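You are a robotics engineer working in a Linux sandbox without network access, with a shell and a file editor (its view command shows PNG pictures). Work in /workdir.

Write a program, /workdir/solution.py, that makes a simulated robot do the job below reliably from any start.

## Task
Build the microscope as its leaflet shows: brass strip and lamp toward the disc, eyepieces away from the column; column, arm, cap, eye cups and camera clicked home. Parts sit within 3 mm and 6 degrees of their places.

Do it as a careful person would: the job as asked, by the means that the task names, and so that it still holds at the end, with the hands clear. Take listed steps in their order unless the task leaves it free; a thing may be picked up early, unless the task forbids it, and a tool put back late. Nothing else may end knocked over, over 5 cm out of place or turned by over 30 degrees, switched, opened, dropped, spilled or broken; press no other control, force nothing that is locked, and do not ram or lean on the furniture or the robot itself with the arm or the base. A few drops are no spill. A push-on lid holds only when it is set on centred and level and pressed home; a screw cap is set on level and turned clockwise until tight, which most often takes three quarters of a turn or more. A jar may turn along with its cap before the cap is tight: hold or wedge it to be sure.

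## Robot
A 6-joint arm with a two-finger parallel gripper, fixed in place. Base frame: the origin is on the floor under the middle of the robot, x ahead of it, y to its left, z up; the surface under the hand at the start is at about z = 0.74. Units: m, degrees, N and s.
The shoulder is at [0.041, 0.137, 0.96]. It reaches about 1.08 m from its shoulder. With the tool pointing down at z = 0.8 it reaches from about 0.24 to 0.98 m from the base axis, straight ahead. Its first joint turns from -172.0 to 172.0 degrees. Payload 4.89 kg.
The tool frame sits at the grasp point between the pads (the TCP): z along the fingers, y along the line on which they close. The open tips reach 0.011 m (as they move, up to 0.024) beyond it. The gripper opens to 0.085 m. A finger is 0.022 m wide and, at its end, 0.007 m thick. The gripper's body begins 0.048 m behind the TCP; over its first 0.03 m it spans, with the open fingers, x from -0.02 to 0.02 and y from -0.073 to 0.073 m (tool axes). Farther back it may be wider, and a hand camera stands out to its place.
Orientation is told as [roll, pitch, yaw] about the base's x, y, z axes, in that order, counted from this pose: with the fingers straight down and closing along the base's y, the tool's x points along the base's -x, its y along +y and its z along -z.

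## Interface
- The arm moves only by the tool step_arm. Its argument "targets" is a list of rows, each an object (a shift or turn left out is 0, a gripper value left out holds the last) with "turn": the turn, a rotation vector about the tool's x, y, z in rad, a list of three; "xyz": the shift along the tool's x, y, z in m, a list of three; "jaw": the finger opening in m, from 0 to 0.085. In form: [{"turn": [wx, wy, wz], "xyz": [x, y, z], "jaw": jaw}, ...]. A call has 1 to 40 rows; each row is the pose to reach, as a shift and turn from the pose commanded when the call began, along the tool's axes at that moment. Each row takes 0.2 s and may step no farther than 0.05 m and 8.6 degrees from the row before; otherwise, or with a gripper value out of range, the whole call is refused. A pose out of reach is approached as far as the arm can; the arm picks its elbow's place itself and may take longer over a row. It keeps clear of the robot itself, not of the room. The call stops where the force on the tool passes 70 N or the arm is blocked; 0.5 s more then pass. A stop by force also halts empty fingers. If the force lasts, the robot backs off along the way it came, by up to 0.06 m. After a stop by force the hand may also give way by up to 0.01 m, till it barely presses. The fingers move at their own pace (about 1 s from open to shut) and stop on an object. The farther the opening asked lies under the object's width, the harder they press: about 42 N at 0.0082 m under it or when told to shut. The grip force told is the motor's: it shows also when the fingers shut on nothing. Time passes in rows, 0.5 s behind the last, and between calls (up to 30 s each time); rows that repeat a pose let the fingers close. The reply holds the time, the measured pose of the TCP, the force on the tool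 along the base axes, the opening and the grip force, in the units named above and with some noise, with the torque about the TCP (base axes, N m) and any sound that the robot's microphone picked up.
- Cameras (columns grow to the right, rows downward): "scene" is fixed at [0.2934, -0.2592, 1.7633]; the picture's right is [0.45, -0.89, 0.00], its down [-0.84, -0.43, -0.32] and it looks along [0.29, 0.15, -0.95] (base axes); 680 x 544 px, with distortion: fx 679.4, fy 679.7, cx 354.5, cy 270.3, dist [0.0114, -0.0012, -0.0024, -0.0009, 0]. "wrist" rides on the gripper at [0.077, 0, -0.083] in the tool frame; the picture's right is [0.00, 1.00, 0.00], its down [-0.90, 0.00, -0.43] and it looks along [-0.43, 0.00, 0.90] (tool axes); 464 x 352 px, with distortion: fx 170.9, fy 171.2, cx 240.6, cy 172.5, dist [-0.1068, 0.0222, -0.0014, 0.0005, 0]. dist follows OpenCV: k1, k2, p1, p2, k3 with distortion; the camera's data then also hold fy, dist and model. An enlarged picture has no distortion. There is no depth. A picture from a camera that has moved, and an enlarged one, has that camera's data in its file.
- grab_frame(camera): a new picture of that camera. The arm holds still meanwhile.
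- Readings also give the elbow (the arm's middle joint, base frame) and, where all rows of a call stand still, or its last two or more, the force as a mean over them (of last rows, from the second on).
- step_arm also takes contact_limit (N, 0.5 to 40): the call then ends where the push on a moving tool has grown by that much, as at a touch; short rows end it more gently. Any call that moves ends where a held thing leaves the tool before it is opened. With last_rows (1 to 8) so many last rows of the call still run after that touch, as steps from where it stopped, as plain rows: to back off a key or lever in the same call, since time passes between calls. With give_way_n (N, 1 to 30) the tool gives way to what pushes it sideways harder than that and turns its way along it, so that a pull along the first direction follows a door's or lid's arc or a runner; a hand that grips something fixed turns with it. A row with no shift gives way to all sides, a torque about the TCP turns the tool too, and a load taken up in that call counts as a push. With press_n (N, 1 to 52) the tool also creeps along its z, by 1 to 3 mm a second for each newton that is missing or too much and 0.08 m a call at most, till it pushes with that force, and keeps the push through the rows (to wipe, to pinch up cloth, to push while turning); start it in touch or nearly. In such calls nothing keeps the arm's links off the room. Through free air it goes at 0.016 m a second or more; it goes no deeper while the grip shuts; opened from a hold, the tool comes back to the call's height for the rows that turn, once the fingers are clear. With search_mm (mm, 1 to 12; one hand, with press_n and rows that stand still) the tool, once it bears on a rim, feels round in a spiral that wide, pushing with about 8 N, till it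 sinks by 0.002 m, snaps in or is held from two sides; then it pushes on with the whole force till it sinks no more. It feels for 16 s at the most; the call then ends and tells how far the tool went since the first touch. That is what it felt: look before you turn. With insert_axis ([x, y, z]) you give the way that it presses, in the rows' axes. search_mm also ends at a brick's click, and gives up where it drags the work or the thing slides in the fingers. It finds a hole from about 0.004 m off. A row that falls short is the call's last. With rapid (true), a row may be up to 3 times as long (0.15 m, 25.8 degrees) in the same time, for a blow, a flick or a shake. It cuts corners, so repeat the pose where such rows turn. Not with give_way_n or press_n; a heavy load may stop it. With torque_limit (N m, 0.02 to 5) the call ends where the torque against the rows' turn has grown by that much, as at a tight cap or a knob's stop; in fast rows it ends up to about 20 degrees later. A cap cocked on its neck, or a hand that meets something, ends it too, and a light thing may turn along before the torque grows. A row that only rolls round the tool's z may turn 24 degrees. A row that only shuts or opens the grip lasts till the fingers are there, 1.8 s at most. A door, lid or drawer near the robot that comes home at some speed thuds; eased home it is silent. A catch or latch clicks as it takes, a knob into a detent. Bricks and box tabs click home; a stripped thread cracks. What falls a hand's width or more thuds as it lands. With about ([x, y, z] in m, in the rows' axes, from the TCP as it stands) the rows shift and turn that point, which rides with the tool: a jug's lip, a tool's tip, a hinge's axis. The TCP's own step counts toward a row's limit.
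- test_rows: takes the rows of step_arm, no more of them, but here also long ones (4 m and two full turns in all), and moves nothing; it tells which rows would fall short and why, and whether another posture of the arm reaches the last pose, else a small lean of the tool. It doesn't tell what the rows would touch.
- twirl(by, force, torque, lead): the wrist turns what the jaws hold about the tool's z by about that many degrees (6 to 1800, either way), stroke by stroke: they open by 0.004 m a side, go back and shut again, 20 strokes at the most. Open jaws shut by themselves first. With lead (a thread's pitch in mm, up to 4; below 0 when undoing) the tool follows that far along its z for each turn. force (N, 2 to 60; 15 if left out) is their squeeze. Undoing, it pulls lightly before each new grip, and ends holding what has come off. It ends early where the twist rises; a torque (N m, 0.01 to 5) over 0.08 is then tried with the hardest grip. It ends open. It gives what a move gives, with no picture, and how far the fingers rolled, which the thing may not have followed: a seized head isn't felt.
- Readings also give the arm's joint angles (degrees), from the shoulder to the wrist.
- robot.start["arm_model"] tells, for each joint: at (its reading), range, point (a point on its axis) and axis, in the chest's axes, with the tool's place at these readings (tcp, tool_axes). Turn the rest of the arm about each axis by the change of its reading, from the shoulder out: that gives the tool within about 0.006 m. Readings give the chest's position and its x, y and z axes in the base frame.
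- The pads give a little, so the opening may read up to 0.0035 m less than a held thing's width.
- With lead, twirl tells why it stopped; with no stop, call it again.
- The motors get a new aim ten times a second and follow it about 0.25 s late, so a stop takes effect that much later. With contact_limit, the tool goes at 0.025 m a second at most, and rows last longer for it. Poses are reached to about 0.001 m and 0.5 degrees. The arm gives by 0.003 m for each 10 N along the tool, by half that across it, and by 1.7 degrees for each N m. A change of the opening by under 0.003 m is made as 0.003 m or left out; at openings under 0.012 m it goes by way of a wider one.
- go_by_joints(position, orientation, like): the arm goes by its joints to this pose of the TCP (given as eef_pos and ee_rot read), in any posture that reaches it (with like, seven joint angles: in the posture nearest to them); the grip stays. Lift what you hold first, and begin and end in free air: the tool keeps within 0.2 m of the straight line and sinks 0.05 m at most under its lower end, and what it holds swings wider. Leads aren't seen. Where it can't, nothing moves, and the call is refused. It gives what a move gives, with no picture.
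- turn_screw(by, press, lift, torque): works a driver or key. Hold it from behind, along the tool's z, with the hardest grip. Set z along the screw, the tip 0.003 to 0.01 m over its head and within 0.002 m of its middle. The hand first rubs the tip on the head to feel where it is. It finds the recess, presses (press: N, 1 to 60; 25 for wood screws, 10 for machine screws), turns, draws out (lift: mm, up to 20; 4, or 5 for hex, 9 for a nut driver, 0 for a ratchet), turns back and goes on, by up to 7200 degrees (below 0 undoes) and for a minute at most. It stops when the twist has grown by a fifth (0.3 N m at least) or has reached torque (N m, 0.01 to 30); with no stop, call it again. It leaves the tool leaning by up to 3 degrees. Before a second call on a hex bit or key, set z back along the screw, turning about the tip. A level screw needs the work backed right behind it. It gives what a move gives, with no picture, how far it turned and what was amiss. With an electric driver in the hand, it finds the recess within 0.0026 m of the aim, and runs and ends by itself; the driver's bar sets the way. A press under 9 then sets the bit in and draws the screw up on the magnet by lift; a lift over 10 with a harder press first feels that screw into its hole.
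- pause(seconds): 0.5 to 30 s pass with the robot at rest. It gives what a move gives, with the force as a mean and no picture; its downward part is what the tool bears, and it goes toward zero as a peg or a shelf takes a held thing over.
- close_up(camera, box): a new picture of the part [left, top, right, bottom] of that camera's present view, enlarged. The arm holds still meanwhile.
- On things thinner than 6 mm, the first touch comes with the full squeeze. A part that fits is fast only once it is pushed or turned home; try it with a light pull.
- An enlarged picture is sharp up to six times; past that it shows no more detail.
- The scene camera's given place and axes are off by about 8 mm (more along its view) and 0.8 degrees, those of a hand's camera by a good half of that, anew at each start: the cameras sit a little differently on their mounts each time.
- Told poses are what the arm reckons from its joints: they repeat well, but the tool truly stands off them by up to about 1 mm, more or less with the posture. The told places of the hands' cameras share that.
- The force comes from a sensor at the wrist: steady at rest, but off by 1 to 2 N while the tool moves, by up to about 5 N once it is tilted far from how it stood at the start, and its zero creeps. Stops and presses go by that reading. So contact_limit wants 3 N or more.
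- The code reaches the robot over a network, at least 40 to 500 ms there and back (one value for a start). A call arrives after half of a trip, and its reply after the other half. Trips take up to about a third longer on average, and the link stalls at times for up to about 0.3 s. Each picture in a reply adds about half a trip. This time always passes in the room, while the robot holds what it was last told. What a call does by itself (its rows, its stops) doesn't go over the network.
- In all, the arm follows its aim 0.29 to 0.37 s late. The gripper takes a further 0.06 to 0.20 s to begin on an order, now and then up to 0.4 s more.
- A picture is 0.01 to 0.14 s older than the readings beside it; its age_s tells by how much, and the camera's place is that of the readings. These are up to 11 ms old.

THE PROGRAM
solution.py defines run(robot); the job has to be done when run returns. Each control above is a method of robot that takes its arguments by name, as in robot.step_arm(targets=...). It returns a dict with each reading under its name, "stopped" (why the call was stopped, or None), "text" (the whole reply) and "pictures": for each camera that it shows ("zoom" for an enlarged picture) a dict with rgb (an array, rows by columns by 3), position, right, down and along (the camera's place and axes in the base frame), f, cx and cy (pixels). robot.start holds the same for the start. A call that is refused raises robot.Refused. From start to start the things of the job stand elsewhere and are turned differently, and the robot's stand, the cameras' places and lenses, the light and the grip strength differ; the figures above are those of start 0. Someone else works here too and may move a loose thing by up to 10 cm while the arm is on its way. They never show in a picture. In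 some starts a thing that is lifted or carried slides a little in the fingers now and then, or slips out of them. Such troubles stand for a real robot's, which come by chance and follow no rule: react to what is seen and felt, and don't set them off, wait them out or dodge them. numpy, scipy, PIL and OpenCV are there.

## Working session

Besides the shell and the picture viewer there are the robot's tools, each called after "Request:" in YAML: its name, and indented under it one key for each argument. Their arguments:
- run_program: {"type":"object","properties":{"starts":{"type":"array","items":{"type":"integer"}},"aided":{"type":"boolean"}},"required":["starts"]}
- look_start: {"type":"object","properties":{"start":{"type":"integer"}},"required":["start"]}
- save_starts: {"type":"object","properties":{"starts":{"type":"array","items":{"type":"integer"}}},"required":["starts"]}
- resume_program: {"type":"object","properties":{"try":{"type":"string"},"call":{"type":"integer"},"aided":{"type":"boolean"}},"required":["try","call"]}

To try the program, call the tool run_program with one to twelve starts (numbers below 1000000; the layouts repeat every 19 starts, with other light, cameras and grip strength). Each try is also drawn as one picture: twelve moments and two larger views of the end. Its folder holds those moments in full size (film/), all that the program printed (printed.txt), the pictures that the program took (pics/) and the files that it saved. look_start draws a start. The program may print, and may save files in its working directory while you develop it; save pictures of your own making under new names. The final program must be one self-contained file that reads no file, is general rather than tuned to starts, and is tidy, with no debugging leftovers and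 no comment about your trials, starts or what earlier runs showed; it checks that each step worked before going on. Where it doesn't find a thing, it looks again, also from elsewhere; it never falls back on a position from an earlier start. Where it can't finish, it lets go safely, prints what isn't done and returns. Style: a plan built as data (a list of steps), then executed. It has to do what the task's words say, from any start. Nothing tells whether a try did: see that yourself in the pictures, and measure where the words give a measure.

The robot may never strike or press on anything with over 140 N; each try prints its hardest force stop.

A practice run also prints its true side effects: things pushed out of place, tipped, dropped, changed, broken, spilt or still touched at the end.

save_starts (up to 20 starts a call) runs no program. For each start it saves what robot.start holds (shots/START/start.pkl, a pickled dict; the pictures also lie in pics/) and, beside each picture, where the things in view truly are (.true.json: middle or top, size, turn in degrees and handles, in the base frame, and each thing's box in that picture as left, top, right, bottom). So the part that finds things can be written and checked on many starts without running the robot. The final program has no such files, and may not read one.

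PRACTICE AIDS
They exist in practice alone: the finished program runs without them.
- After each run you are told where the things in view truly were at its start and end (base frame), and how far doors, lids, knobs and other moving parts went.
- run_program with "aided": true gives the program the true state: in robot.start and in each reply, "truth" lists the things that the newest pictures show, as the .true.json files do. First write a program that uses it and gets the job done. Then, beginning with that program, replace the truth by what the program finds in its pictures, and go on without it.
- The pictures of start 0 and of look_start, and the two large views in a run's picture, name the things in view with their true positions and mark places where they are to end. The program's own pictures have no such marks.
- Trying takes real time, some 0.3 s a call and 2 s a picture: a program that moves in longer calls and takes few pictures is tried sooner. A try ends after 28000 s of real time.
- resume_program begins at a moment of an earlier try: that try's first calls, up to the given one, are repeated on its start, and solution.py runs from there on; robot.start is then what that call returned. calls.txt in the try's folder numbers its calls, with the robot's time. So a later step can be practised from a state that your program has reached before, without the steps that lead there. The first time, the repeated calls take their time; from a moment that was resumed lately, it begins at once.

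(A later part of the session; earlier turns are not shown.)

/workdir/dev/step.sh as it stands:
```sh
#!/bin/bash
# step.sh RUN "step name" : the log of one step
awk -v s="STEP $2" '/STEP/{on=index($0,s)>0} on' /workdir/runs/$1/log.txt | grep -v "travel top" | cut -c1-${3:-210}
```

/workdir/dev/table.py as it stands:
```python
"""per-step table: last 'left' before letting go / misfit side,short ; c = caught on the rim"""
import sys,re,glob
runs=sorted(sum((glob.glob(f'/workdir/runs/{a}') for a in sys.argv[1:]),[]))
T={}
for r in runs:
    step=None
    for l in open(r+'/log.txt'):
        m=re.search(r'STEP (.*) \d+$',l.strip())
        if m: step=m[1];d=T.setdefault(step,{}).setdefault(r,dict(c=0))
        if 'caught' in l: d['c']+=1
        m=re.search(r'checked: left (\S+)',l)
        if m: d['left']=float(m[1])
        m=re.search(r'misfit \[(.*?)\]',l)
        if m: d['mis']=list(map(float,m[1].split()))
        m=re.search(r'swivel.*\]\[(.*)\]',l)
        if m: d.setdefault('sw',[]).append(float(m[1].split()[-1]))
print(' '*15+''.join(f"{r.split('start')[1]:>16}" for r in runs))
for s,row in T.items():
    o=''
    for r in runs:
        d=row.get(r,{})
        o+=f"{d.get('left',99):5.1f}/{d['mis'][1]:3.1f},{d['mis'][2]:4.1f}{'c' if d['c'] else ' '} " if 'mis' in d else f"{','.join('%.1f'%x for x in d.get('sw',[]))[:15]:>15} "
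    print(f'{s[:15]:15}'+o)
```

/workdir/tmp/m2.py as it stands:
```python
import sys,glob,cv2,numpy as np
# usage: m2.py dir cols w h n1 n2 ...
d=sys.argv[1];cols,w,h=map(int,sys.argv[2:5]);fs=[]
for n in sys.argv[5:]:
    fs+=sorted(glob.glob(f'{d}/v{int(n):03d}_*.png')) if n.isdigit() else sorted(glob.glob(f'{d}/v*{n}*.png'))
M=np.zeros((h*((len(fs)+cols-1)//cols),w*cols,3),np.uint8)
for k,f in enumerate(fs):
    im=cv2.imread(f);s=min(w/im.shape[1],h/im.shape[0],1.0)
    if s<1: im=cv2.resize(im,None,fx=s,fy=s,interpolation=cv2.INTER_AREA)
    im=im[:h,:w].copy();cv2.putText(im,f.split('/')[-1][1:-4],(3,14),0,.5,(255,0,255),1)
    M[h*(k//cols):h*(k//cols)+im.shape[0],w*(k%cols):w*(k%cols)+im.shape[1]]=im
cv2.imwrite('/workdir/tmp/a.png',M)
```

```bash
cd /workdir && python3 dev/table.py '020_*'; dev/step.sh 020_start35 "stage disc" 170 | grep -v "travel top" | head -70; ls runs/020_start35 | head -50 | tr '\n' ' '
```

```text
                             22              23              27              29              30              34              35              36              37
stage disc      -0.3/0.5, 0.7c   0.1/0.8, 0.4c  -0.5/0.9, 0.9c   0.3/1.0, 0.6c   0.6/0.8, 0.5c   0.3/0.4, 0.5c                  -0.1/0.7, 0.6c  -0.4/1.1, 0.4c 
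lamp             0.6/0.8, 0.7   -0.7/0.7,-0.4    0.6/0.5, 0.8    1.0/0.3, 0.9    0.3/0.7, 0.3   -0.1/0.6,-0.2                    0.8/0.2, 0.3    0.4/0.7, 0.7  
column          -3.7/0.2,-0.2   -1.1/0.2,-0.4   12.6/0.6,-0.0c  -2.3/0.2, 0.0   -1.6/0.2,-0.1   -4.9/0.3,-0.1                   -0.1/0.2,-0.0    1.2/0.3,-0.3c 
sleeve           0.5/0.5,-0.0    0.1/0.7,-0.2   -0.1/0.8,-0.3    0.4/0.6, 0.0    0.1/0.7,-0.4c   0.7/0.6,-0.0                    0.9/0.7, 0.7    0.4/0.8, 0.2  
focus arm       -1.8/0.3, 0.2    0.8/0.7, 0.3   -1.7/0.5,-0.0c   0.7/0.1, 0.9    1.1/0.2, 1.1c  -0.7/0.4, 0.3                    1.1/0.2, 1.0   -3.0/0.7, 0.6  
column cap       0.3/0.3, 0.4   -0.2/1.1,-0.2c   0.6/0.1, 0.6    0.7/0.0, 0.9    0.6/0.3, 0.6    0.3/0.4, 0.6                    0.5/0.2, 0.4   -1.2/0.2, 0.6  
zoom body        0.9/0.5, 0.3    0.7/0.5, 0.2    0.7/0.5, 0.4    0.7/0.4, 0.3    0.5/0.2, 0.2    1.0/0.3, 0.6                    0.6/0.3, 0.1    0.6/0.5, 0.2  
head             0.9/1.4,-0.1c   0.6/0.6, 0.4c   1.2/0.4, 0.4    0.2/0.2, 0.1    0.4/0.4, 0.0    0.6/0.2, 0.2                    0.5/0.2, 0.3    0.4/0.2, 0.1  
left eyepiece   -0.5/0.5,-0.6   -0.5/0.1,-0.3   -0.2/0.1,-0.4    0.4/0.6, 0.1   -0.3/0.6,-0.3   -0.7/0.6,-0.5                   -0.3/0.2,-0.4    0.1/0.5, 0.1  
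right eyepiece   0.0/0.2,-0.3   -0.3/0.1,-0.3   -0.0/0.2,-0.3   -0.4/0.2,-0.6   -0.5/0.1,-0.5   -0.5/0.4,-0.4                   -0.1/0.3,-0.1   -0.3/0.2,-0.3  
left eye cup    -0.1/1.2, 0.1c  -0.5/1.2, 0.3c  -0.1/1.0, 0.2c  -0.6/1.6,-0.3c  -0.8/1.2,-0.1c  -0.4/0.9, 0.2c                  -0.1/1.3,-0.2c  -0.4/0.7, 0.3c 
right eye cup   -0.9/1.1, 0.1c  -0.0/1.1, 0.2c   0.0/0.8, 0.3c   0.0/1.4, 0.1c   0.2/0.4, 0.4c  -0.1/0.4, 0.0c                  -0.0/1.8,-0.1c  -0.1/1.1, 0.1c 
head in line               1.6             0.5 1.4,-1.4,0.4,0.             0.9            -0.1            -0.3                            -0.2 1.9,-1.9,-0.1,0 
camera adapter   0.1/0.4,-0.2    0.0/0.3,-0.1    0.2/0.5,-0.1    0.4/0.2, 0.0    0.0/0.3,-0.3    0.0/0.2,-0.5                    0.3/0.5,-0.3   -0.1/0.4,-0.1  
camera           0.3/0.5, 0.6c   0.0/0.1, 0.1c   0.0/0.3, 0.3    0.1/0.1, 0.5c   0.1/0.1, 0.6c   0.2/0.1, 0.8c                   0.4/0.3, 0.7c  -0.0/0.4, 0.6c 
head still in l            1.6             0.4             0.2             0.8            -0.2            -0.3                            -0.3             0.3 
[  59.9] STEP stage disc 56
[  59.9]   plan 0.76 direct True started False grasp [-0.    0.   23.58] [-0. -0. -1.] 0.058 pick [ 0. -0. -1.] put [ 0.  0. -1.] [-0.87  0.5   0.  ]
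[  95.8]     refit near 0.86 [-0.02 -0.57 0.34][-0.13 0.88 -0.6 ] far 0.87 [-0.24 -0.7  0.89][-0.13 1.85 -0.37]
[ 101.4]     refit near 0.86 [-0.08 -0.15 0.4 ][-0.05 0.48 0.03] far 0.86 [-0.08 -0.15 0.41][-0.02 0.49 -0.18]
[ 104.5]   shut width 56.7 of 58.0 force 34.4 [ 0.1 -0.4  1.8] miss [ 1.02 -0.58 0.8 ][-0.33 0.12 -0.16]
[ 107.5]     refit near 0.86 [ 0.21 -0.81 -0.21][ 0.11 -0.16 0.25] far 0.86 [ 0.23 -0.81 -0.24][ 0.12 -0.13 0.41]
[ 111.7]       >> stopped in row 11: the held thing left the tool; the commanded pose is now the measured one [ 0.1  0.6 -0.3]
[ 113.5] MISHAP the stage disc slipped out of the fingers
[ 133.0]     refit near 0.68 [-0.1 -0.18 0.02][ 0.  -0.  -0.01] far 0.69 [-0.1 -0.18 0.02][ 0.  -0.  -0.01]
[ 133.0]    find binocular head expected [0.75 0.16 0.1 ] [ 491.33 -154.26  788.02]
[ 133.0]    find focus arm expected [0.75 0.42 0.11] [548.13 168.71 769.11]
[ 133.0]    find column expected [0.69 0.57 0.56] [681.29 290.05 842.93]
[ 133.0]    find zoom body expected [0.78 0.16 0.14] [ 671.16 -130.08  783.23]
[ 133.0]    find camera expected [0.73 0.14 0.14] [ 537.74 -309.19  767.99]
[ 133.0]    find stage disc expected [0.24] [585.81  19.74 769.2 ]
[ 133.0]    find sleeve expected [0.84] [580.08 331.25 770.48]
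[ 133.0]    find eyepiece expected [0.72 0.41 0.39] [ 604.04 -200.11  769.05]
[ 133.0]    find eyepiece expected [0.68 0.45 0.45] [ 703.08 -309.2   769.01]
[ 133.0]    find eye cup expected [0.82] [ 550.91 -244.02  754.96]
[ 133.0]    find eye cup expected [0.73] [ 688.97 -193.15  754.97]
[ 133.0]    find column cap expected [0.78 0.51 0.51] [506.26 280.25 755.94]
[ 133.0]    find lamp expected [0.74 0.28 0.23] [719.61 306.54 783.82]
[ 133.0]    find camera adapter expected [0.64 0.56 0.56] [ 655.91 -302.24  768.43]
[ 133.0]    find stage disc standing [0.24 0.17 0.14] [585.76  19.55 769.28]
[ 133.0]    find stage disc tipped [0.24 0.17 0.15] [585.84  19.86 769.13]
[ 133.0]    find stage disc again [0.24 0.17 0.15] [585.78  19.57 769.26]
[ 133.0]    find stage disc again [0.24 0.17 0.15] [585.88  19.88 769.09]
[ 164.8]    find stage disc expected [0.27] [585.53  19.39 768.9 ]
[ 164.8]    find stage disc standing [0.26 0.16 0.14] [585.55  19.4  768.9 ]
[ 164.8]    find stage disc tipped [0.27 0.16 0.14] [585.55  19.38 768.89]
[ 164.8]    find stage disc again [0.26 0.16 0.15] [585.59  19.48 768.91]
[ 164.8]    find stage disc again [0.27 0.16 0.14] [585.53  19.36 768.89]
[ 164.8] MISHAP no stage disc is to be seen
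[ 193.1]     refit near 0.67 [-0.08 0.12 0.04][ 0.  0.  -0.01] far 0.67 [-0.09 0.12 0.04][ 0.  -0.  -0.02]
[ 193.1]    find binocular head expected [0.74 0.16 0.07] [ 491.3  -154.01  788.22]
[ 193.1]    find focus arm expected [0.73 0.43 0.11] [548.03 168.62 769.3 ]
[ 193.1]    find column expected [0.68 0.57 0.54] [681.11 290.14 842.19]
[ 193.1]    find zoom body expected [0.76 0.16 0.13] [ 670.89 -129.94  783.5 ]
[ 193.1]    find camera expected [0.73 0.15 0.14] [ 537.73 -308.74  767.97]
[ 193.1]    find stage disc expected [0.26] [585.85  20.26 769.03]
[ 193.1]    find sleeve expected [0.81] [579.9  331.1  770.47]
[ 193.1]    find eyepiece expected [0.73 0.35 0.34] [ 603.91 -199.57  769.74]
[ 193.1]    find eyepiece expected [0.67 0.45 0.45] [ 703.36 -309.19  768.75]
[ 193.1]    find eye cup expected [0.82] [ 550.71 -243.71  755.02]
[ 193.1]    find eye cup expected [0.73] [ 688.89 -192.81  755.  ]
[ 193.1]    find column cap expected [0.76 0.5  0.5 ] [506.08 279.98 755.94]
[ 193.1]    find lamp expected [0.74 0.32 0.27] [719.27 306.47 784.43]
[ 193.1]    find camera adapter expected [0.65 0.56 0.56] [ 656.07 -301.93  767.56]
[ 193.1]    find stage disc standing [0.26 0.16 0.14] [585.78  20.24 769.03]
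[ 193.1]    find stage disc tipped [0.25 0.16 0.14] [585.8   20.25 769.02]
[ 193.1]    find stage disc again [0.26 0.16 0.16] [585.84  20.23 768.99]
[ 193.1]    find stage disc again [0.25 0.17 0.16] [585.76  20.21 769.01]
[ 222.4]    find stage disc expected [0.28] [585.53  19.84 768.77]
[ 222.4]    find stage disc standing [0.28 0.15 0.14] [585.55  19.88 768.72]
[ 222.4]    find stage disc tipped [0.28 0.15 0.15] [585.54  19.88 768.72]
[ 222.4]    find stage disc again [0.28 0.15 0.15] [585.55  19.88 768.72]
[ 222.4]    find stage disc again [0.27 0.15 0.15] [585.5   19.8  768.78]
[ 222.4] MISHAP no stage disc is to be seen
[ 257.4]     refit near 0.67 [ 0.13 -0.2  0.04][ 0. -0. 0.] far 0.67 [ 0.13 -0.2  0.04][ 0. -0. -0.]
[ 257.4]    find binocular head expected [0.75 0.14 0.09] [ 491.36 -154.2   788.05]
[ 257.4]    find focus arm expected [0.75 0.44 0.12] [548.22 168.47 769.51]
[ 257.4]    find column expected [0.67 0.56 0.55] [681.17 289.68 842.21]
[ 257.4]    find zoom body expected [0.76 0.17 0.13] [ 671.18 -130.06  783.37]
[ 257.4]    find camera expected [0.7  0.15 0.15] [ 537.79 -309.08  767.95]
[ 257.4]    find stage disc expected [0.24] [586.07  20.59 769.27]
[ 257.4]    find sleeve expected [0.85] [580.04 331.01 769.97]
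[ 257.4]    find eyepiece expected [0.73 0.33 0.33] [ 604.16 -199.84  769.43]
[ 257.4]    find eyepiece expected [0.7  0.47 0.46] [ 703.25 -309.11  768.95]
[ 257.4]    find eye cup expected [0.81] [ 550.91 -243.95  754.97]
[ 257.4]    find eye cup expected [0.73] [ 689.   -193.03  754.97]
calls.txt film film.png log.txt pics printed.txt solution.py v001_calib.png v002_calib.png v003_calib.png v004_leaflet.png v005_survey.png v006_survey.png v007_survey.png v008_survey.png v009_sight_stage_disc.png v010_sight_stage_disc.png v011_grip_stage_disc.png v012_survey.png v013_survey.png v014_survey.png v015_survey.png v016_survey.png v017_survey.png v018_survey.png v019_survey.png v020_survey.png v021_survey.png v022_survey.png v023_survey.png v024_survey.png v025_survey.png v026_survey.png v027_survey.png v028_survey.png v029_survey.png v030_survey.png v031_survey.png v032_survey.png v033_survey.png v034_survey.png v035_survey.png v036_survey.png v037_survey.png v038_survey.png v039_survey.png v040_survey.png v041_survey.png v042_survey.png v043_survey.png 
```

```bash
cd /workdir && python3 tmp/m2.py runs/020_start35 2 700 560 13 14
```

```text
(no output)
```

View /workdir/tmp/a.png

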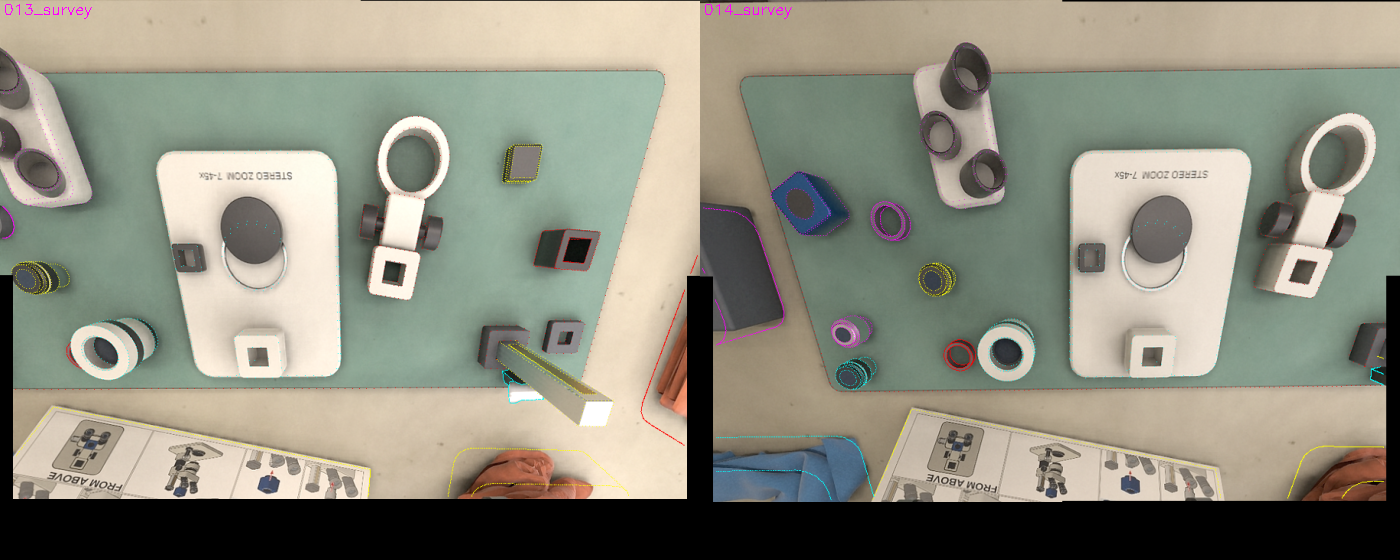

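```bash
cd /workdir && for r in 22 23 27 30 36 37; do echo == $r; grep -E "MISHAP|STEP|stopped in row.*held|plan " runs/020_start$r/log.txt | grep -B3 -A1 MISHAP | cut -c1-170; done | head -120
```

```text
== 22
[ 345.0] STEP zoom body 95
[ 345.0]   plan 0.07 direct True started False grasp [ 0.    0.   67.62] [-0.  0. -1.] 0.0554 pick [ 0. -0. -1.] put [ 0.  0. -1.] [-0.86  0.51 -0.  ]
[ 359.6]       >> stopped in row 10: the held thing left the tool; the commanded pose is now the measured one [-0.2 -1.  -0.6]
[ 361.2] MISHAP the zoom body slipped out of the fingers
[ 374.9]   plan 0.13 direct True started False grasp [ 0.    0.   67.62] [-0. -0. -1.] 0.0554 pick [-0. -0. -1.] put [ 0.  0. -1.] [-0.86  0.51 -0.  ]
--
[ 458.8] STEP left eyepiece 111
[ 458.8]   plan 0.69 direct True started False grasp [-0.    0.   46.19] [-0. -0. -1.] 0.03 pick [ 0.01 -0.01 -1.  ] put [ 0.5   0.01 -0.87] [-0.63  0.69 -0.35]
[ 479.2]       >> heard: thud / stopped in row 5: the held thing left the tool; the commanded pose is now the measured one [ 0.4 -0.8 -0.3]
[ 480.8] MISHAP the eyepiece slipped out of the fingers
[ 494.1]   plan 0.69 direct True started False grasp [ 0.    0.   46.19] [ 0. -0. -1.] 0.03 pick [-0.  0. -1.] put [ 0.5   0.01 -0.87] [-0.63  0.69 -0.35]
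[ 538.3] STEP right eyepiece 130
[ 538.3]   plan 0.69 direct True started False grasp [ 0.   -0.   46.19] [ 0.  0. -1.] 0.03 pick [ 0.  0. -1.] put [ 0.5   0.01 -0.87] [-0.63  0.69 -0.35]
[ 554.3]       >> stopped in row 6: the held thing left the tool; the commanded pose is now the measured one [ 0.3 -0.6 -1. ]
[ 555.8] MISHAP the eyepiece slipped out of the fingers
[ 570.4]   plan 0.80 direct True started False grasp [ 0.   -0.   46.19] [ 0.  0. -1.] 0.03 pick [ 0.01 -0.   -1.  ] put [ 0.5   0.01 -0.87] [-0.63  0.69 -0.35]
== 23
[ 284.1] STEP column cap 84
[ 284.1]   plan 0.44 direct True started False grasp [ 0.    0.   26.85] [ 0. -0. -1.] 0.028 pick [-0. -0. -1.] put [-0.  0. -1.] [-1.    0.02  0.  ]
[ 304.6]       >> heard: thud / stopped in row 14: the held thing left the tool; the commanded pose is now the measured one [-0.4  0.2 -0.7]
[ 306.2] MISHAP the column cap slipped out of the fingers
[ 320.4]   plan 4.95 direct True started False grasp [ 0.   12.62 26.26] [ 0.   -0.71 -0.71] 0.028 pick [ 0.2  -0.68 -0.71] put [ 0.01  0.71 -0.71] [0.01 0.71 0.71]
== 27
[ 109.4] STEP lamp 64
[ 109.4]   plan 0.46 direct True started False grasp [ 6.    0.   74.88] [-0.  0. -1.] 0.018 pick [ 0.01  0.   -1.  ] put [ 0.  0. -1.] [ 0. -1. -0.]
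[ 122.5]       >> stopped in row 10: the held thing left the tool; the commanded pose is now the measured one [-0.4  0.2 -0.5]
[ 124.0] MISHAP the lamp slipped out of the fingers
[ 138.7]   plan 4.89 direct True started False grasp [-8.16 17.12 65.08] [ 0.31 -0.79 -0.53] 0.032 pick [ 0.12  0.5  -0.86] put [-0.79 -0.31 -0.53] [-0.62  0.39  0.68]
--
[ 377.8]   plan 0.03 direct True started False grasp [ 0.    0.   67.62] [ 0. -0. -1.] 0.0554 pick [ 0. -0. -1.] put [ 0.  0. -1.] [-0.97  0.24 -0.  ]
[ 410.7] STEP head 130
[ 410.7]   plan 0.27 direct True started False grasp [-0.   0.  49.5] [-0. -0. -1.] 0.056 pick [ 0.  0. -1.] put [ 0.  0. -1.] [-0.02  1.    0.  ]
[ 414.3] MISHAP the binocular head is no longer where it was
[ 427.7]   plan 3.85 direct True started False grasp [-31.   -16.31  78.09] [-0.   -0.26 -0.97] 0.029 pick [ 0.03  0.63 -0.78] put [-0.26 -0.   -0.97] [-0.97 -0.01  0.26]
[ 479.7] MISHAP the binocular head is not in the fingers as it should be
[ 491.1]   plan 0.45 direct True started False grasp [ 0.   0.  49.5] [ 0.  0. -1.] 0.056 pick [ 0.01 -0.   -1.  ] put [ 0.  0. -1.] [-0.01  1.    0.  ]
[ 495.6] MISHAP the binocular head is no longer where it was
[ 555.6]   plan 3.53 direct True started False grasp [-31.   -23.69  78.09] [-0.    0.26 -0.97] 0.029 pick [-0.63  0.08 -0.77] put [ 0.26  0.   -0.97] [-0.97 -0.01 -0.26]
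[ 601.9]       >> heard: thud / stopped in row 6: the held thing left the tool; the commanded pose is now the measured one [ 0.8 -1.2 -2.1]
[ 603.4] MISHAP the binocular head slipped out of the fingers
[ 616.6]   plan 4.96 direct True started False grasp [-31.   -28.79  75.55] [ 0.    0.62 -0.79] 0.029 pick [-0.8   0.08 -0.59] put [ 0.62  0.01 -0.79] [-0.79 -0.01 -0.62]
--
[ 718.8] STEP right eyepiece 397
[ 718.8]   plan 0.71 direct True started False grasp [-0.   -0.   46.19] [-0.  0. -1.] 0.03 pick [ 0.01 -0.   -1.  ] put [ 0.5   0.01 -0.87] [-0.76  0.49 -0.43]
[ 735.6]       >> stopped in row 9: the held thing left the tool; the commanded pose is now the measured one [-0.3  0.4 -0.3]
[ 737.2] MISHAP the eyepiece slipped out of the fingers
[ 751.2]   plan 4.28 direct True started False grasp [ 0.   15.91 43.43] [-0.   -0.79 -0.62] 0.03 pick [-0.23 -0.56 -0.8 ] put [-0.37 -0.01 -0.93] [-0.93 -0.02  0.37]
== 30
[ 212.9] STEP sleeve 84
[ 212.9]   plan 2.67 direct True started False grasp [-8.51  0.   43.9 ] [ 0.62 -0.   -0.79] 0.034 pick [ 0.16  0.6  -0.79] put [ 0.62 -0.   -0.79] [-0.79  0.   -0.62]
[ 250.4]       >> the tool went since the first touch: [-0.0018, -0.0008, -0.0152] / stopped in row 3: it sank and bears again, or is held from two sides; the commanded p
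[ 267.6] MISHAP the sleeve did not go home
[ 293.6] STEP focus arm 89
== 36
[ 362.1]   plan 0.02 direct True started False grasp [ 0.   -0.   67.62] [-0.  0. -1.] 0.0554 pick [ 0. -0. -1.] put [ 0. -0. -1.] [-0.96  0.27 -0.  ]
[ 398.2] STEP head 94
[ 398.2]   plan 0.33 direct True started False grasp [ 0.   0.  49.5] [ 0. -0. -1.] 0.056 pick [ 0.01  0.   -1.  ] put [ 0. -0. -1.] [ 0.01  1.   -0.  ]
[ 403.3] MISHAP the binocular head is no longer where it was
[ 420.7]   plan 3.57 direct True started False grasp [-31.   -24.73  81.95] [-0.    0.26 -0.97] 0.029 pick [-0.63  0.07 -0.77] put [ 0.26 -0.   -0.97] [-0.97  0.01 -0.26]
== 37
[ 189.0]       >> the tool went since the first touch: [0.0039, 0.0006, -0.0297] / stopped in row 3: it sank and bears again, or is held from two sides; the commanded pos
[ 201.1] STEP sleeve 64
[ 201.1]   plan 2.56 direct True started False grasp [-8.51  0.   43.9 ] [ 0.62  0.   -0.79] 0.034 pick [ 0.5   0.36 -0.79] put [ 0.62 -0.   -0.79] [-0.79  0.   -0.62]
[ 207.9] MISHAP the sleeve is no longer where it was
[ 222.4]   plan 2.82 direct True started False grasp [-15.51   0.    43.9 ] [ 0.62 -0.   -0.79] 0.034 pick [ 0.45  0.43 -0.79] put [ 0.62 -0.   -0.79] [-0.79  0.   -0.62]
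--
[ 393.1] STEP head 88
[ 393.1]   plan 0.36 direct True started False grasp [ 0.   0.  49.5] [-0. -0. -1.] 0.056 pick [ 0.01 -0.   -1.  ] put [ 0.  0. -1.] [-0.01  1.    0.  ]
[ 408.2]       >> stopped in row 10: the held thing left the tool; the commanded pose is now the measured one [ 0.  -0.1  0.1]
[ 409.8] MISHAP the binocular head slipped out of the fingers
[ 425.3]   plan 0.66 direct True started False grasp [-0.   0.  49.5] [ 0. -0. -1.] 0.056 pick [ 0.01 -0.   -1.  ] put [ 0.  0. -1.] [ 0.01 -1.   -0.  ]
```

```bash
cd /workdir && dev/step.sh 020_start27 "head" 190 | grep -v -E "travel top|find (focus|camera|eyepiece|eye cup|column|zoom)" | head -70; ls runs/020_start27 | grep -i -E "head" | tr '\n' ' '
```

```text
[ 410.7] STEP head 130
[ 410.7]   plan 0.27 direct True started False grasp [-0.   0.  49.5] [-0. -0. -1.] 0.056 pick [ 0.  0. -1.] put [ 0.  0. -1.] [-0.02  1.    0.  ]
[ 414.3]     refit near 0.06 [-0.5  0.5  0.02][ 0.  -0.05 1.57] far 0.08 [ 2.46 -1.32 1.53][-1.23 -3.05 -3.24]
[ 414.3] MISHAP the binocular head is no longer where it was
[ 427.7]     refit near 0.68 [ 0.81 -0.18 0.15][ 0.  -0.  -0.05] far 0.68 [ 0.83 -0.19 0.15][ 0.  -0.  -0.05]
[ 427.7]    find binocular head expected [-0.15 -0.2  -0.2 ] [ 611.57 -229.    787.99]
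[ 427.7]    find binocular head standing [0.23 0.21 0.21] [ 847.95 -300.4   780.01]
[ 427.7]    find binocular head tipped [0.65 0.24 0.24] [ 718.36 -191.1   780.06]
[ 427.7]   plan 3.85 direct True started False grasp [-31.   -16.31  78.09] [-0.   -0.26 -0.97] 0.029 pick [ 0.03  0.63 -0.78] put [-0.26 -0.   -0.97] [-0.97 -0.01  0.26]
[ 464.0]     refit near 0.75 [ 0.17 -0.16 -0.6 ][-0.28 -0.21 0.21] far 0.75 [ 0.18 -0.15 -0.62][-0.3 -0.21 0.19]
[ 468.6]     refit near 0.67 [-0.07 -0.17 0.36][ 0.13 -0.04 -0.07] far 0.67 [-0.07 -0.17 0.37][ 0.12 -0.03 -0.06]
[ 470.8]   shut width 28.8 of 29.0 force 30.0 [-1.  -1.6 -1.6] miss [ 0.52 0.11 -0.08][ 0.29 0.24 -0. ]
[ 473.5]     refit near 0.75 [-0.4 -0.64 -0.25][-0.12 -0.29 -0.06] far 0.75 [-0.4 -0.64 -0.27][-0.1 -0.3 -0.05]
[ 479.7]     refit near 0.26 [-0.37 -0.3  0.23][0.12 0.16 1.69] far 0.34 [-1.52 0.8 -1.95][-4.38 -2.07 1.44]
[ 479.7] MISHAP the binocular head is not in the fingers as it should be
[ 491.1]   plan 0.45 direct True started False grasp [ 0.   0.  49.5] [ 0.  0. -1.] 0.056 pick [ 0.01 -0.   -1.  ] put [ 0.  0. -1.] [-0.01  1.    0.  ]
[ 495.6]     refit near 0.12 [-0.1  0.38 -0.04][-0.05 0.09 -2.13] far 0.18 [-3.55 -0.55 -1.03][ 0.65 8.01 -2.49]
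[ 495.6] MISHAP the binocular head is no longer where it was
[ 511.5]     refit near 0.69 [-0.12 -0.1  0.14][ 0.  -0.  0.01] far 0.69 [-0.12 -0.11 0.14][ 0.  -0.  0.01]
[ 511.5]    find binocular head expected [ 0.03 -0.07 -0.1 ] [553.95 169.83 783.44]
[ 511.5]    find binocular head standing [0.25 0.23 0.2 ] [ 852.23 -298.69  781.31]
[ 511.5]    find binocular head tipped [0.51 0.24 0.22] [551.64 168.46 787.65]
[ 511.5]    find binocular head again [0.51 0.24 0.18] [551.64 168.46 787.64]
[ 555.6]    find binocular head standing [0.22 0.22 0.21] [ 845.85 -307.9   779.99]
[ 555.6]    find binocular head tipped [0.54 0.22 0.22] [551.63 168.33 787.53]
[ 555.6]   plan 3.53 direct True started False grasp [-31.   -23.69  78.09] [-0.    0.26 -0.97] 0.029 pick [-0.63  0.08 -0.77] put [ 0.26  0.   -0.97] [-0.97 -0.01 -0.26]
[ 590.3]     refit near 0.83 [0.25 0.15 0.19][-0.02 -0.11 -0.06] far 0.83 [0.26 0.15 0.19][-0.01 -0.12 -0.06]
[ 594.9]     refit near 0.80 [-0.05 -0.08 0.11][-0.02 0.06 -0.03] far 0.80 [-0.05 -0.07 0.12][ 0.02 0.06 -0.03]
[ 597.2]   shut width 28.8 of 29.0 force 30.6 [ 1.6 -1.  -1.9] miss [-0.12 -0.26 0.09][ 0.09 -0.1 -0.16]
[ 599.8]     refit near 0.81 [ 0.18 -0.15 -0.03][-0.09 0.14 -0.09] far 0.81 [ 0.19 -0.15 -0.03][-0.09 0.14 -0.09]
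[ 601.9]       >> heard: thud / stopped in row 6: the held thing left the tool; the commanded pose is now the measured one [ 0.8 -1.2 -2.1]
[ 603.4] MISHAP the binocular head slipped out of the fingers
[ 616.6]     refit near 0.66 [ 0.05 -0.08 0.12][ 0.  -0.  0.02] far 0.66 [ 0.05 -0.08 0.12][ 0.  -0.  0.02]
[ 616.6]    find binocular head expected [0.1  0.04 0.04] [632.01 -31.3  804.32]
[ 616.6]    find binocular head standing [0.22 0.21 0.21] [ 846.21 -308.86  779.97]
[ 616.6]    find binocular head tipped [0.65 0.22 0.2 ] [574.15 166.78 780.45]
[ 616.6]   plan 4.96 direct True started False grasp [-31.   -28.79  75.55] [ 0.    0.62 -0.79] 0.029 pick [-0.8   0.08 -0.59] put [ 0.62  0.01 -0.79] [-0.79 -0.01 -0.62]
[ 652.7]     refit near 0.75 [0.28 0.01 0.46][-0.03 -0.47 -0.2 ] far 0.75 [0.29 0.01 0.48][-0.03 -0.48 -0.2 ]
[ 657.3]     refit near 0.75 [ 0.07 -0.11 -0.08][-0.1 -0.14 0.03] far 0.75 [ 0.07 -0.12 -0.07][-0.09 -0.12 0.03]
[ 659.5]   shut width 28.8 of 29.0 force 31.0 [ 2.2 -2.3 -2.7] miss [ 0.78 -0.17 0.24][-0.15 -0.27 -0.14]
[ 662.2]     refit near 0.22 [-0.65 -0.48 0.69][ 0.79 0.08 -1.07] far 0.43 [-4.52 0.1  0. ][ 0.06 -11.72 -4.62]
[ 667.1]     refit near 0.34 [-0.01 -0.07 -0.52][-0.17 -0.02 -1.27] far 0.76 [-10.49  0.34 -2.44][ -0.15 -13.97 -2.49]
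[ 667.1]     refit near 0.85 [ 0.05 -1.2 -0.73][ 0.03 -0.01 0.03] far 0.84 [ 0.07 -1.12 -0.93][-0.01 0.  1.04]
[ 669.5]     refit near 0.74 [ 0.18 -0.  0.08][ 0.07 0.55 -0.01] far 0.75 [ 0.27 -0.02 0.13][ 0.09 0.73 -0.02]
[ 669.5]     refit near 0.85 [ 0.04 -0.88 -0.63][0.05 0.01 0.07] far 0.81 [ 0.03 -0.88 -0.85][-0.01 0.05 0.67]
[ 671.5]   over: left 22.6 of 14 [ 0.01 -0.55 22.49][-0.07 -0.21 0.05] F [-0.82 -1.19 -2.4 ] w 28.8
[ 675.1]   slide: left 5.2 of 14 [0.13 0.44 5.39][-0.  0.37 0.09] F [-0.92 -1.49 -1.6 ] w 28.8
[ 677.2]   bottom: left 1.3 of 14 [0.03 0.34 1.29][0.27 0.14 0.04] F [-0.7  -0.29 -1.1 ] w 28.8
[ 677.2]     refit near 0.78 [ 0.11 -0.02 0.03][ 0.03 0.5 -0.05] far 0.78 [ 0.16 -0.03 0.07][ 0.04 0.61 -0.06]
[ 677.2]   checked: left 1.2 of 14 [0.06 0.55 1.4 ][-0.22 0.16 0.11] F [-0.7  -0.29 -1.1 ] w 28.8
[ 681.2]     refit near 0.78 [-0.4 -0.08 0.4 ][ 0.44 -0.07 0.17] far 0.79 [-0.4 -0.1  0.53][ 0.57 -0.08 0.15]
[ 681.2]     refit near 0.79 [-0.4 -0.09 0.57][ 0.63 -0.1  0.14] far 0.79 [-0.39 -0.09 0.63][ 0.7 -0.13 0.11]
[ 681.2]   misfit [0.78 0.4  0.4  0.44 0.17] in foot frame [0.73 0.62 0.95][ 0.44 -0.07 1.05]
[ 880.4] STEP head in line 426
[ 883.8]     refit near 0.84 [ 0.64 -0.09 -0.02][ 0.  -0.  -0.03] far 0.84 [ 0.64 -0.1 -0.02][ 0.  0.  -0.03]
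[ 883.8]   swivel [0.73] in foot frame [0.78 0.1 0.63][0.34 0.02 1.44]
[ 883.8]   off 1.95
[ 883.8]   plan swivel [45.06  0.   32.08] [-0.79  0.   -0.62] 0.056 [-0.1  0.78 0. ][ 0.  -0.  -1.44]
[ 893.3]     refit near 0.72 [-0.13 0.94 0.32][-0.19 0.06 0.58] far 0.74 [ 0.16 0.19 -0.16][-1.28 -0.17 0.25]
[ 897.9]     refit near 0.65 [-0.09 -0.01 0.04][-0.15 -0.05 -0.1 ] far 0.66 [-0.02 0.13 -0.05][-0.26 -0.17 -0.3 ]
[ 900.2]   shut width 55.6 of 56.0 force 30.6 [-1.5 -3.2  0.9] miss [-0.05 0.21 0.06][-0.15 0.34 -0.1 ]
[ 901.8]   swivelled [-0.1 -2.8 -1.7] [0.32, -0.05, -0.18] miss [ 0.16 -0.35 0.06][-0.14 0.34 0.44]
[ 910.4]     refit near 0.82 [-0.07 0.35 0.02][ 0.  -0.  -0.06] far 0.82 [-0.07 0.35 0.02][ 0.  -0.  -0.06]
[ 910.4]   swivel [0.72] in foot frame [ 0.58 -0.1  0.95][ 0.45 -0.05 0.1 ]
[ 910.4]   off 0.66
[ 983.1] STEP head still in line 437
[ 985.1]     refit near 0.85 [ 0.39 -0.18 -0. ][-0.  -0.  0.06] far 0.85 [ 0.39 -0.18 -0. ][-0.  -0.  0.06]
[ 985.1]   swivel [0.74] in foot frame [ 0.46 -0.25 0.89][ 0.41 -0.08 0.2 ]
[ 985.1]   off 0.7
v075_sight_binocular_head.png v080_sight_binocular_head.png v081_sight_binocular_head.png v082_grip_binocular_head.png v083_grip_binocular_head.png v084_sight_binocular_head.png v093_sight_binocular_head.png v094_sight_binocular_head.png v095_grip_binocular_head.png v100_sight_binocular_head.png v101_sight_binocular_head.png v102_grip_binocular_head.png v103_grip_binocular_head.png v104_seat_head.png v105_grip_binocular_head.png v106_seat_head.png v107_grip_binocular_head.png v108_done_head.png v150_sight_binocular_head.png v151_sight_binocular_head.png 
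```

```bash
cd /workdir && dev/step.sh 020_start30 "sleeve" 210 | grep -v -E "travel top" | head -50;  dev/step.sh 020_start27 "column" 210 | grep -v -E "travel top" | head -30
```

```text
[ 212.9] STEP sleeve 84
[ 212.9]   plan 2.67 direct True started False grasp [-8.51  0.   43.9 ] [ 0.62 -0.   -0.79] 0.034 pick [ 0.16  0.6  -0.79] put [ 0.62 -0.   -0.79] [-0.79  0.   -0.62]
[ 220.3]     refit near 0.93 [ 0.08 0.17 -0.64][-0.25 0.14 0.14] far 0.93 [ 0.07 0.23 -0.68][-0.36 0.23 0.24]
[ 225.8]     refit near 0.89 [ 0.01 -0.17 0.16][-0.04 0.02 -0.02] far 0.90 [ 0.02 -0.15 0.18][-0.04 0.02 -0.01]
[ 228.7]   shut width 34.0 of 34.0 force 42.1 [-2.3 -1.  -0.6] miss [-0.61 0.21 0.17][-0.33 0.01 0.13]
[ 231.7]     refit near 0.92 [-0.44 0.84 0.14][0.35 0.06 0.06] far 0.86 [-0.08 0.84 -1.18][ 0.88 -1.98 0.25]
[ 237.4]     refit near 0.64 [-0.61 -0.01 -0.35][ 0.1  0.83 -0.68] far 0.61 [ 5.26 0.34 -3.15][-1.15 7.36 -0.61]
[ 237.4]     refit near 0.83 [-0.12 -0.47 0.08][-0.02 0.01 0.08] far 0.82 [-0.14 -0.83 0.13][-0.21 0.02 0.21]
[ 240.5]     refit near 0.66 [ 0.75 -0.08 0.28][ 0.48 2.78 -0.03] far 0.65 [0.94 0.19 1.01][-0.68 1.1 -0.7 ]
[ 240.5]     refit near 0.87 [-0.17 -0.67 0.25][-0.19 0.05 0.06] far 0.88 [-0.16 -1.13 0.27][-0.47 0.04 0.06]
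[ 243.3]   over: left 164.2 of 156 [ -0.35  0.57 164.15][ 0.13 -0.04 -0.24] F [ 1.7 -1.3  1.1] w 34.0
[ 245.3]   caught: left 160.8 of 156 [ -0.55 -0.63 160.85][0.05 0.16 0.2 ] F [ 0.  -1.9  1.4] w 34.0
[ 250.4]       >> the tool went since the first touch: [-0.0018, -0.0008, -0.0152] / stopped in row 3: it sank and bears again, or is held from two sides; the commanded pose is now the measured one [ 1.7 -1.3  
[ 250.4]   search: left 145.5 of 156 [ -2.35 -1.04 145.45][ 0.72 -0.25 -0.01] F [ 1.7 -1.3  1.4] w 34.0
[ 251.9]   slide: left 145.2 of 156 [ -2.35 -0.94 145.15][ 0.65 -0.25 -0.07] F [ 2.7 -1.2  1.9] w 34.0
[ 253.4]   slide: left 144.9 of 156 [ -2.45 -1.04 144.85][ 0.72 -0.25 -0.01] F [ 3.1 -1.1  2.3] w 34.0
[ 254.9]   slide: left 144.6 of 156 [ -2.45 -0.94 144.55][ 0.65 -0.25 -0.07] F [ 3.3 -1.7  2.5] w 34.0
[ 256.4]   slide: left 144.4 of 156 [ -2.45 -0.94 144.35][ 0.65 -0.15 0.03] F [ 2.3 -2.2  2.2] w 34.0
[ 258.1]   bottom: left 144.4 of 156 [ -2.45 -0.74 144.35][ 0.57 -0.15 -0.04] F [ 2.6 -2.4  2.3] w 34.0
[ 260.7]   press: left 143.3 of 156 [ -2.45 -0.74 143.25][ 0.64 -0.45 0.03] F [ 2.8  -2.29 10.1 ] w 34.0
[ 264.3]     refit near 0.59 [-0.08 0.05 -0.34][-0.29 -0.53 -0.28] far 0.59 [0.75 0.49 0.03][-0.9  4.15 -2.66]
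[ 264.3]   checked: left 143.3 of 156 [ -2.7  -0.77 143.16][ 0.6 -0.69 0.35] F [ 5.7 -2.5  1.7] w 34.0
[ 267.6] MISHAP the sleeve did not go home
[ 269.4]     refit near 0.46 [-0.3 -0.14 0.19][-0.05 -0.7  1.07] far 0.84 [2.22 0.05 4.29][-0.61 -6.22 0.29]
[ 269.4]     refit near 0.85 [-0.27 -0.32 -0.47][-0.32 0.01 0.01] far 0.87 [-0.25 -0.93 -0.67][-0.85 -0.  -0.01]
[ 272.6]     refit near 0.92 [ 0.12 0.06 -0.09][-0.27 0.11 -0.11] far 0.92 [ 0.13 0.07 -0.11][-0.37 0.11 -0.18]
[ 272.6]     refit near 0.89 [-0.29 -0.5 -0.11][-0.38 0.03 0.02] far 0.90 [-0.27 -1.57 -0.19][-1.13 0.01 -0.01]
[ 275.4]   over: left 164.1 of 156 [ 0.31 -0.3 164.08][ 0.27 -0.09 0.22] F [ 1.5 -1.7  1.1] w 34.0
[ 286.8]   slide: left 4.4 of 156 [ 0.33 -0.27 4.38][-0.14 0.12 -0.27] F [ 1.5 -0.5  1.1] w 34.0
[ 289.0]   bottom: left 0.2 of 156 [ 0.23 -0.37 0.18][-0.14 0.12 -0.27] F [ 2.2 -0.7  1.9] w 34.0
[ 289.0]     refit near 0.85 [-0.13 0.04 0.14][-0.01 -0.1  0.17] far 0.85 [-0.14 0.03 0.16][ 0.01 -0.1  0.19]
[ 289.0]   checked: left 0.1 of 156 [ 0.37 -0.36 0.13][-0.04 0.02 -0.4 ] F [ 2.2 -0.7  1.9] w 34.0
[ 293.6]     refit near 0.89 [ 0.53 0.46 -0.36][ 0.11 0.09 -0.47] far 0.89 [ 0.55 0.5 -0.38][ 0.15 0.1 -0.59]
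[ 293.6]     refit near 0.90 [ 0.56 0.62 -0.46][-0.58 0.11 -0.67] far 0.91 [ 0.54 0.55 -0.39][-0.6  0.14 -0.57]
[ 293.6]   misfit [ 0.89  0.7  -0.36  0.14  0.47] in foot frame [ 0.22 0.43 -0.31][ 0.16 -0.02 89.49]
[ 203.3] STEP column 114
[ 203.3]   plan 0.08 direct True started False grasp [ -0.    -0.   183.81] [-0. -0. -1.] 0.02 pick [ 0. -0. -1.] put [ 0.  0. -1.] [-1. -0. -0.]
[ 208.0]     refit near 0.84 [ 0.33 -0.1 -0.29][0.18 0.08 0.99] far 0.84 [-0.4 -0.1 -0.81][0.17 0.72 1.08]
[ 212.6]     refit near 0.81 [ 0.04 0.14 -0.16][0.  0.05 0.21] far 0.79 [-0.64 0.12 -0.59][-0.02 0.73 0.2 ]
[ 215.0]   shut width 20.0 of 20.0 force 31.0 [0.1 0.4 0.1] miss [ 0.48 -0.49 0.44][-0.1 -0.01 -0.01]
[ 217.7]     refit near 0.74 [ 0.54 -0.82 0.29][-0.11 0.04 1.69] far 0.73 [ 1.11 -0.95 1.35][-0.06 0.9  2.36]
[ 221.0]     refit near 0.69 [ 0.63 -0.19 0.42][ 0.14 -0.08 0.24] far 0.69 [ 0.71 -0.64 4.36][0.19 1.18 2.98]
[ 221.0]     refit near 0.82 [-0.05 -0.22 -0.29][-0.13 -0.09 -0.1 ] far 0.82 [-0.07 -0.2 -0.4 ][-0.12 -0.1 -0.11]
[ 223.3]     refit near 0.68 [-0.01 -0.  0.63][-0.02 -0.12 0.14] far 0.73 [ 0.27 -0.34 3.79][0.08 1.32 2.06]
[ 223.3]     refit near 0.80 [-0.03 -0.12 -0.28][-0.14 -0.11 -0.11] far 0.80 [-0.05 -0.11 -0.38][-0.14 -0.13 -0.12]
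[ 225.4]   over: left 42.0 of 34 [-0.41 -0.48 42. ][ 0.31 -0.2 -0.06] F [-0.4 -0.  -0.9] w 20.0
[ 226.6]   caught: left 40.7 of 34 [-0.01 0.22 40.7 ][-0.1  0.09 -0.06] F [ 0.2  0.4 -1.2] w 20.0
[ 230.8]       >> the tool went since the first touch: [0.0002, 0.0003, -0.0171] / stopped in row 3: it sank and bears again, or is held from two sides; the commanded pose is now the measured one [-0.6 -0.2  1.
[ 230.8]   search: left 16.1 of 34 [-0.01 0.82 16.1 ][ 0.1 -0.01 -0.86] F [ 0.2 -0.6  1.5] w 20.0
[ 232.1]       >> heard: snap [-3.7 -0.7 -1.3]
[ 232.1]   slide: left 14.9 of 34 [ 0.29 -0.38 14.9 ][ 0.  -0.01 -0.86] F [ 0.7 -3.7 -1.3] w 20.0
[ 233.4]   slide: left 14.9 of 34 [ 0.29 -0.28 14.9 ][ 0.  -0.01 -0.86] F [ 0.8 -5.8  1.2] w 20.0
[ 234.7]   slide: left 14.9 of 34 [ 0.29 -0.28 14.9 ][ 0.  -0.01 -0.86] F [ 1.  -5.6  1.2] w 20.0
[ 236.0]   slide: left 14.9 of 34 [ 0.29 -0.28 14.9 ][ 0.  -0.01 -0.86] F [ 0.6 -4.9  1.9] w 20.0
[ 237.4]   bottom: left 14.9 of 34 [ 0.29 -0.18 14.9 ][ 0.  -0.01 -0.86] F [ 0.6 -5.9  2.2] w 20.0
[ 239.8]   press: left 12.6 of 34 [ 0.49 0.62 12.6 ][ 0.4 -0.1 -0.86] F [-0.5 -6.3 29.7] w 20.0
[ 244.3]   checked: left 12.6 of 34 [ 0.49 0.72 12.6 ][ 0.4 -0.  -0.76] F [ 0.3 -2.1  3.5] w 20.0
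[ 248.2]     refit near 0.83 [-0.01 0.59 -0.04][0.04 0.02 0.91] far 0.83 [-0.03 0.63 -0.12][0.04 0.02 1.03]
[ 248.2]     refit near 0.83 [-0.01 0.62 -0.11][0.04 0.01 0.94] far 0.82 [ 0.02 0.06 -0.34][-0.4 -0.  0.95]
[ 248.2]   misfit [ 0.83  0.59 -0.04  0.04  0.91] in foot frame [-0.03 0.65 -0.04][0.04 0.02 0.91]
[ 340.3] STEP column cap 125
[ 340.3]   plan 0.37 direct True started False grasp [ 0.    0.   26.85] [-0. -0. -1.] 0.028 pick [-0.  0. -1.] put [ 0.  0. -1.] [-1.   -0.01 -0.  ]
[ 345.2]     refit near 0.78 [ 0.53 -0.05 0.03][ 0.  0.01 -0.21] far 0.78 [ 0.49 -0.05 0.09][ 0.02 -0.18 -0.23]
[ 349.8]     refit near 0.76 [-0.26 -0.12 0.21][ 0.06 -0.39 0.1 ] far 0.77 [-0.26 -0.12 0.28][ 0.12 -1.02 0.17]
[ 352.0]   shut width 28.0 of 28.0 force 31.0 [0.  0.5 0.7] miss [-0.55 -0.01 -0.79][-0.3  0.19 0.02]
```

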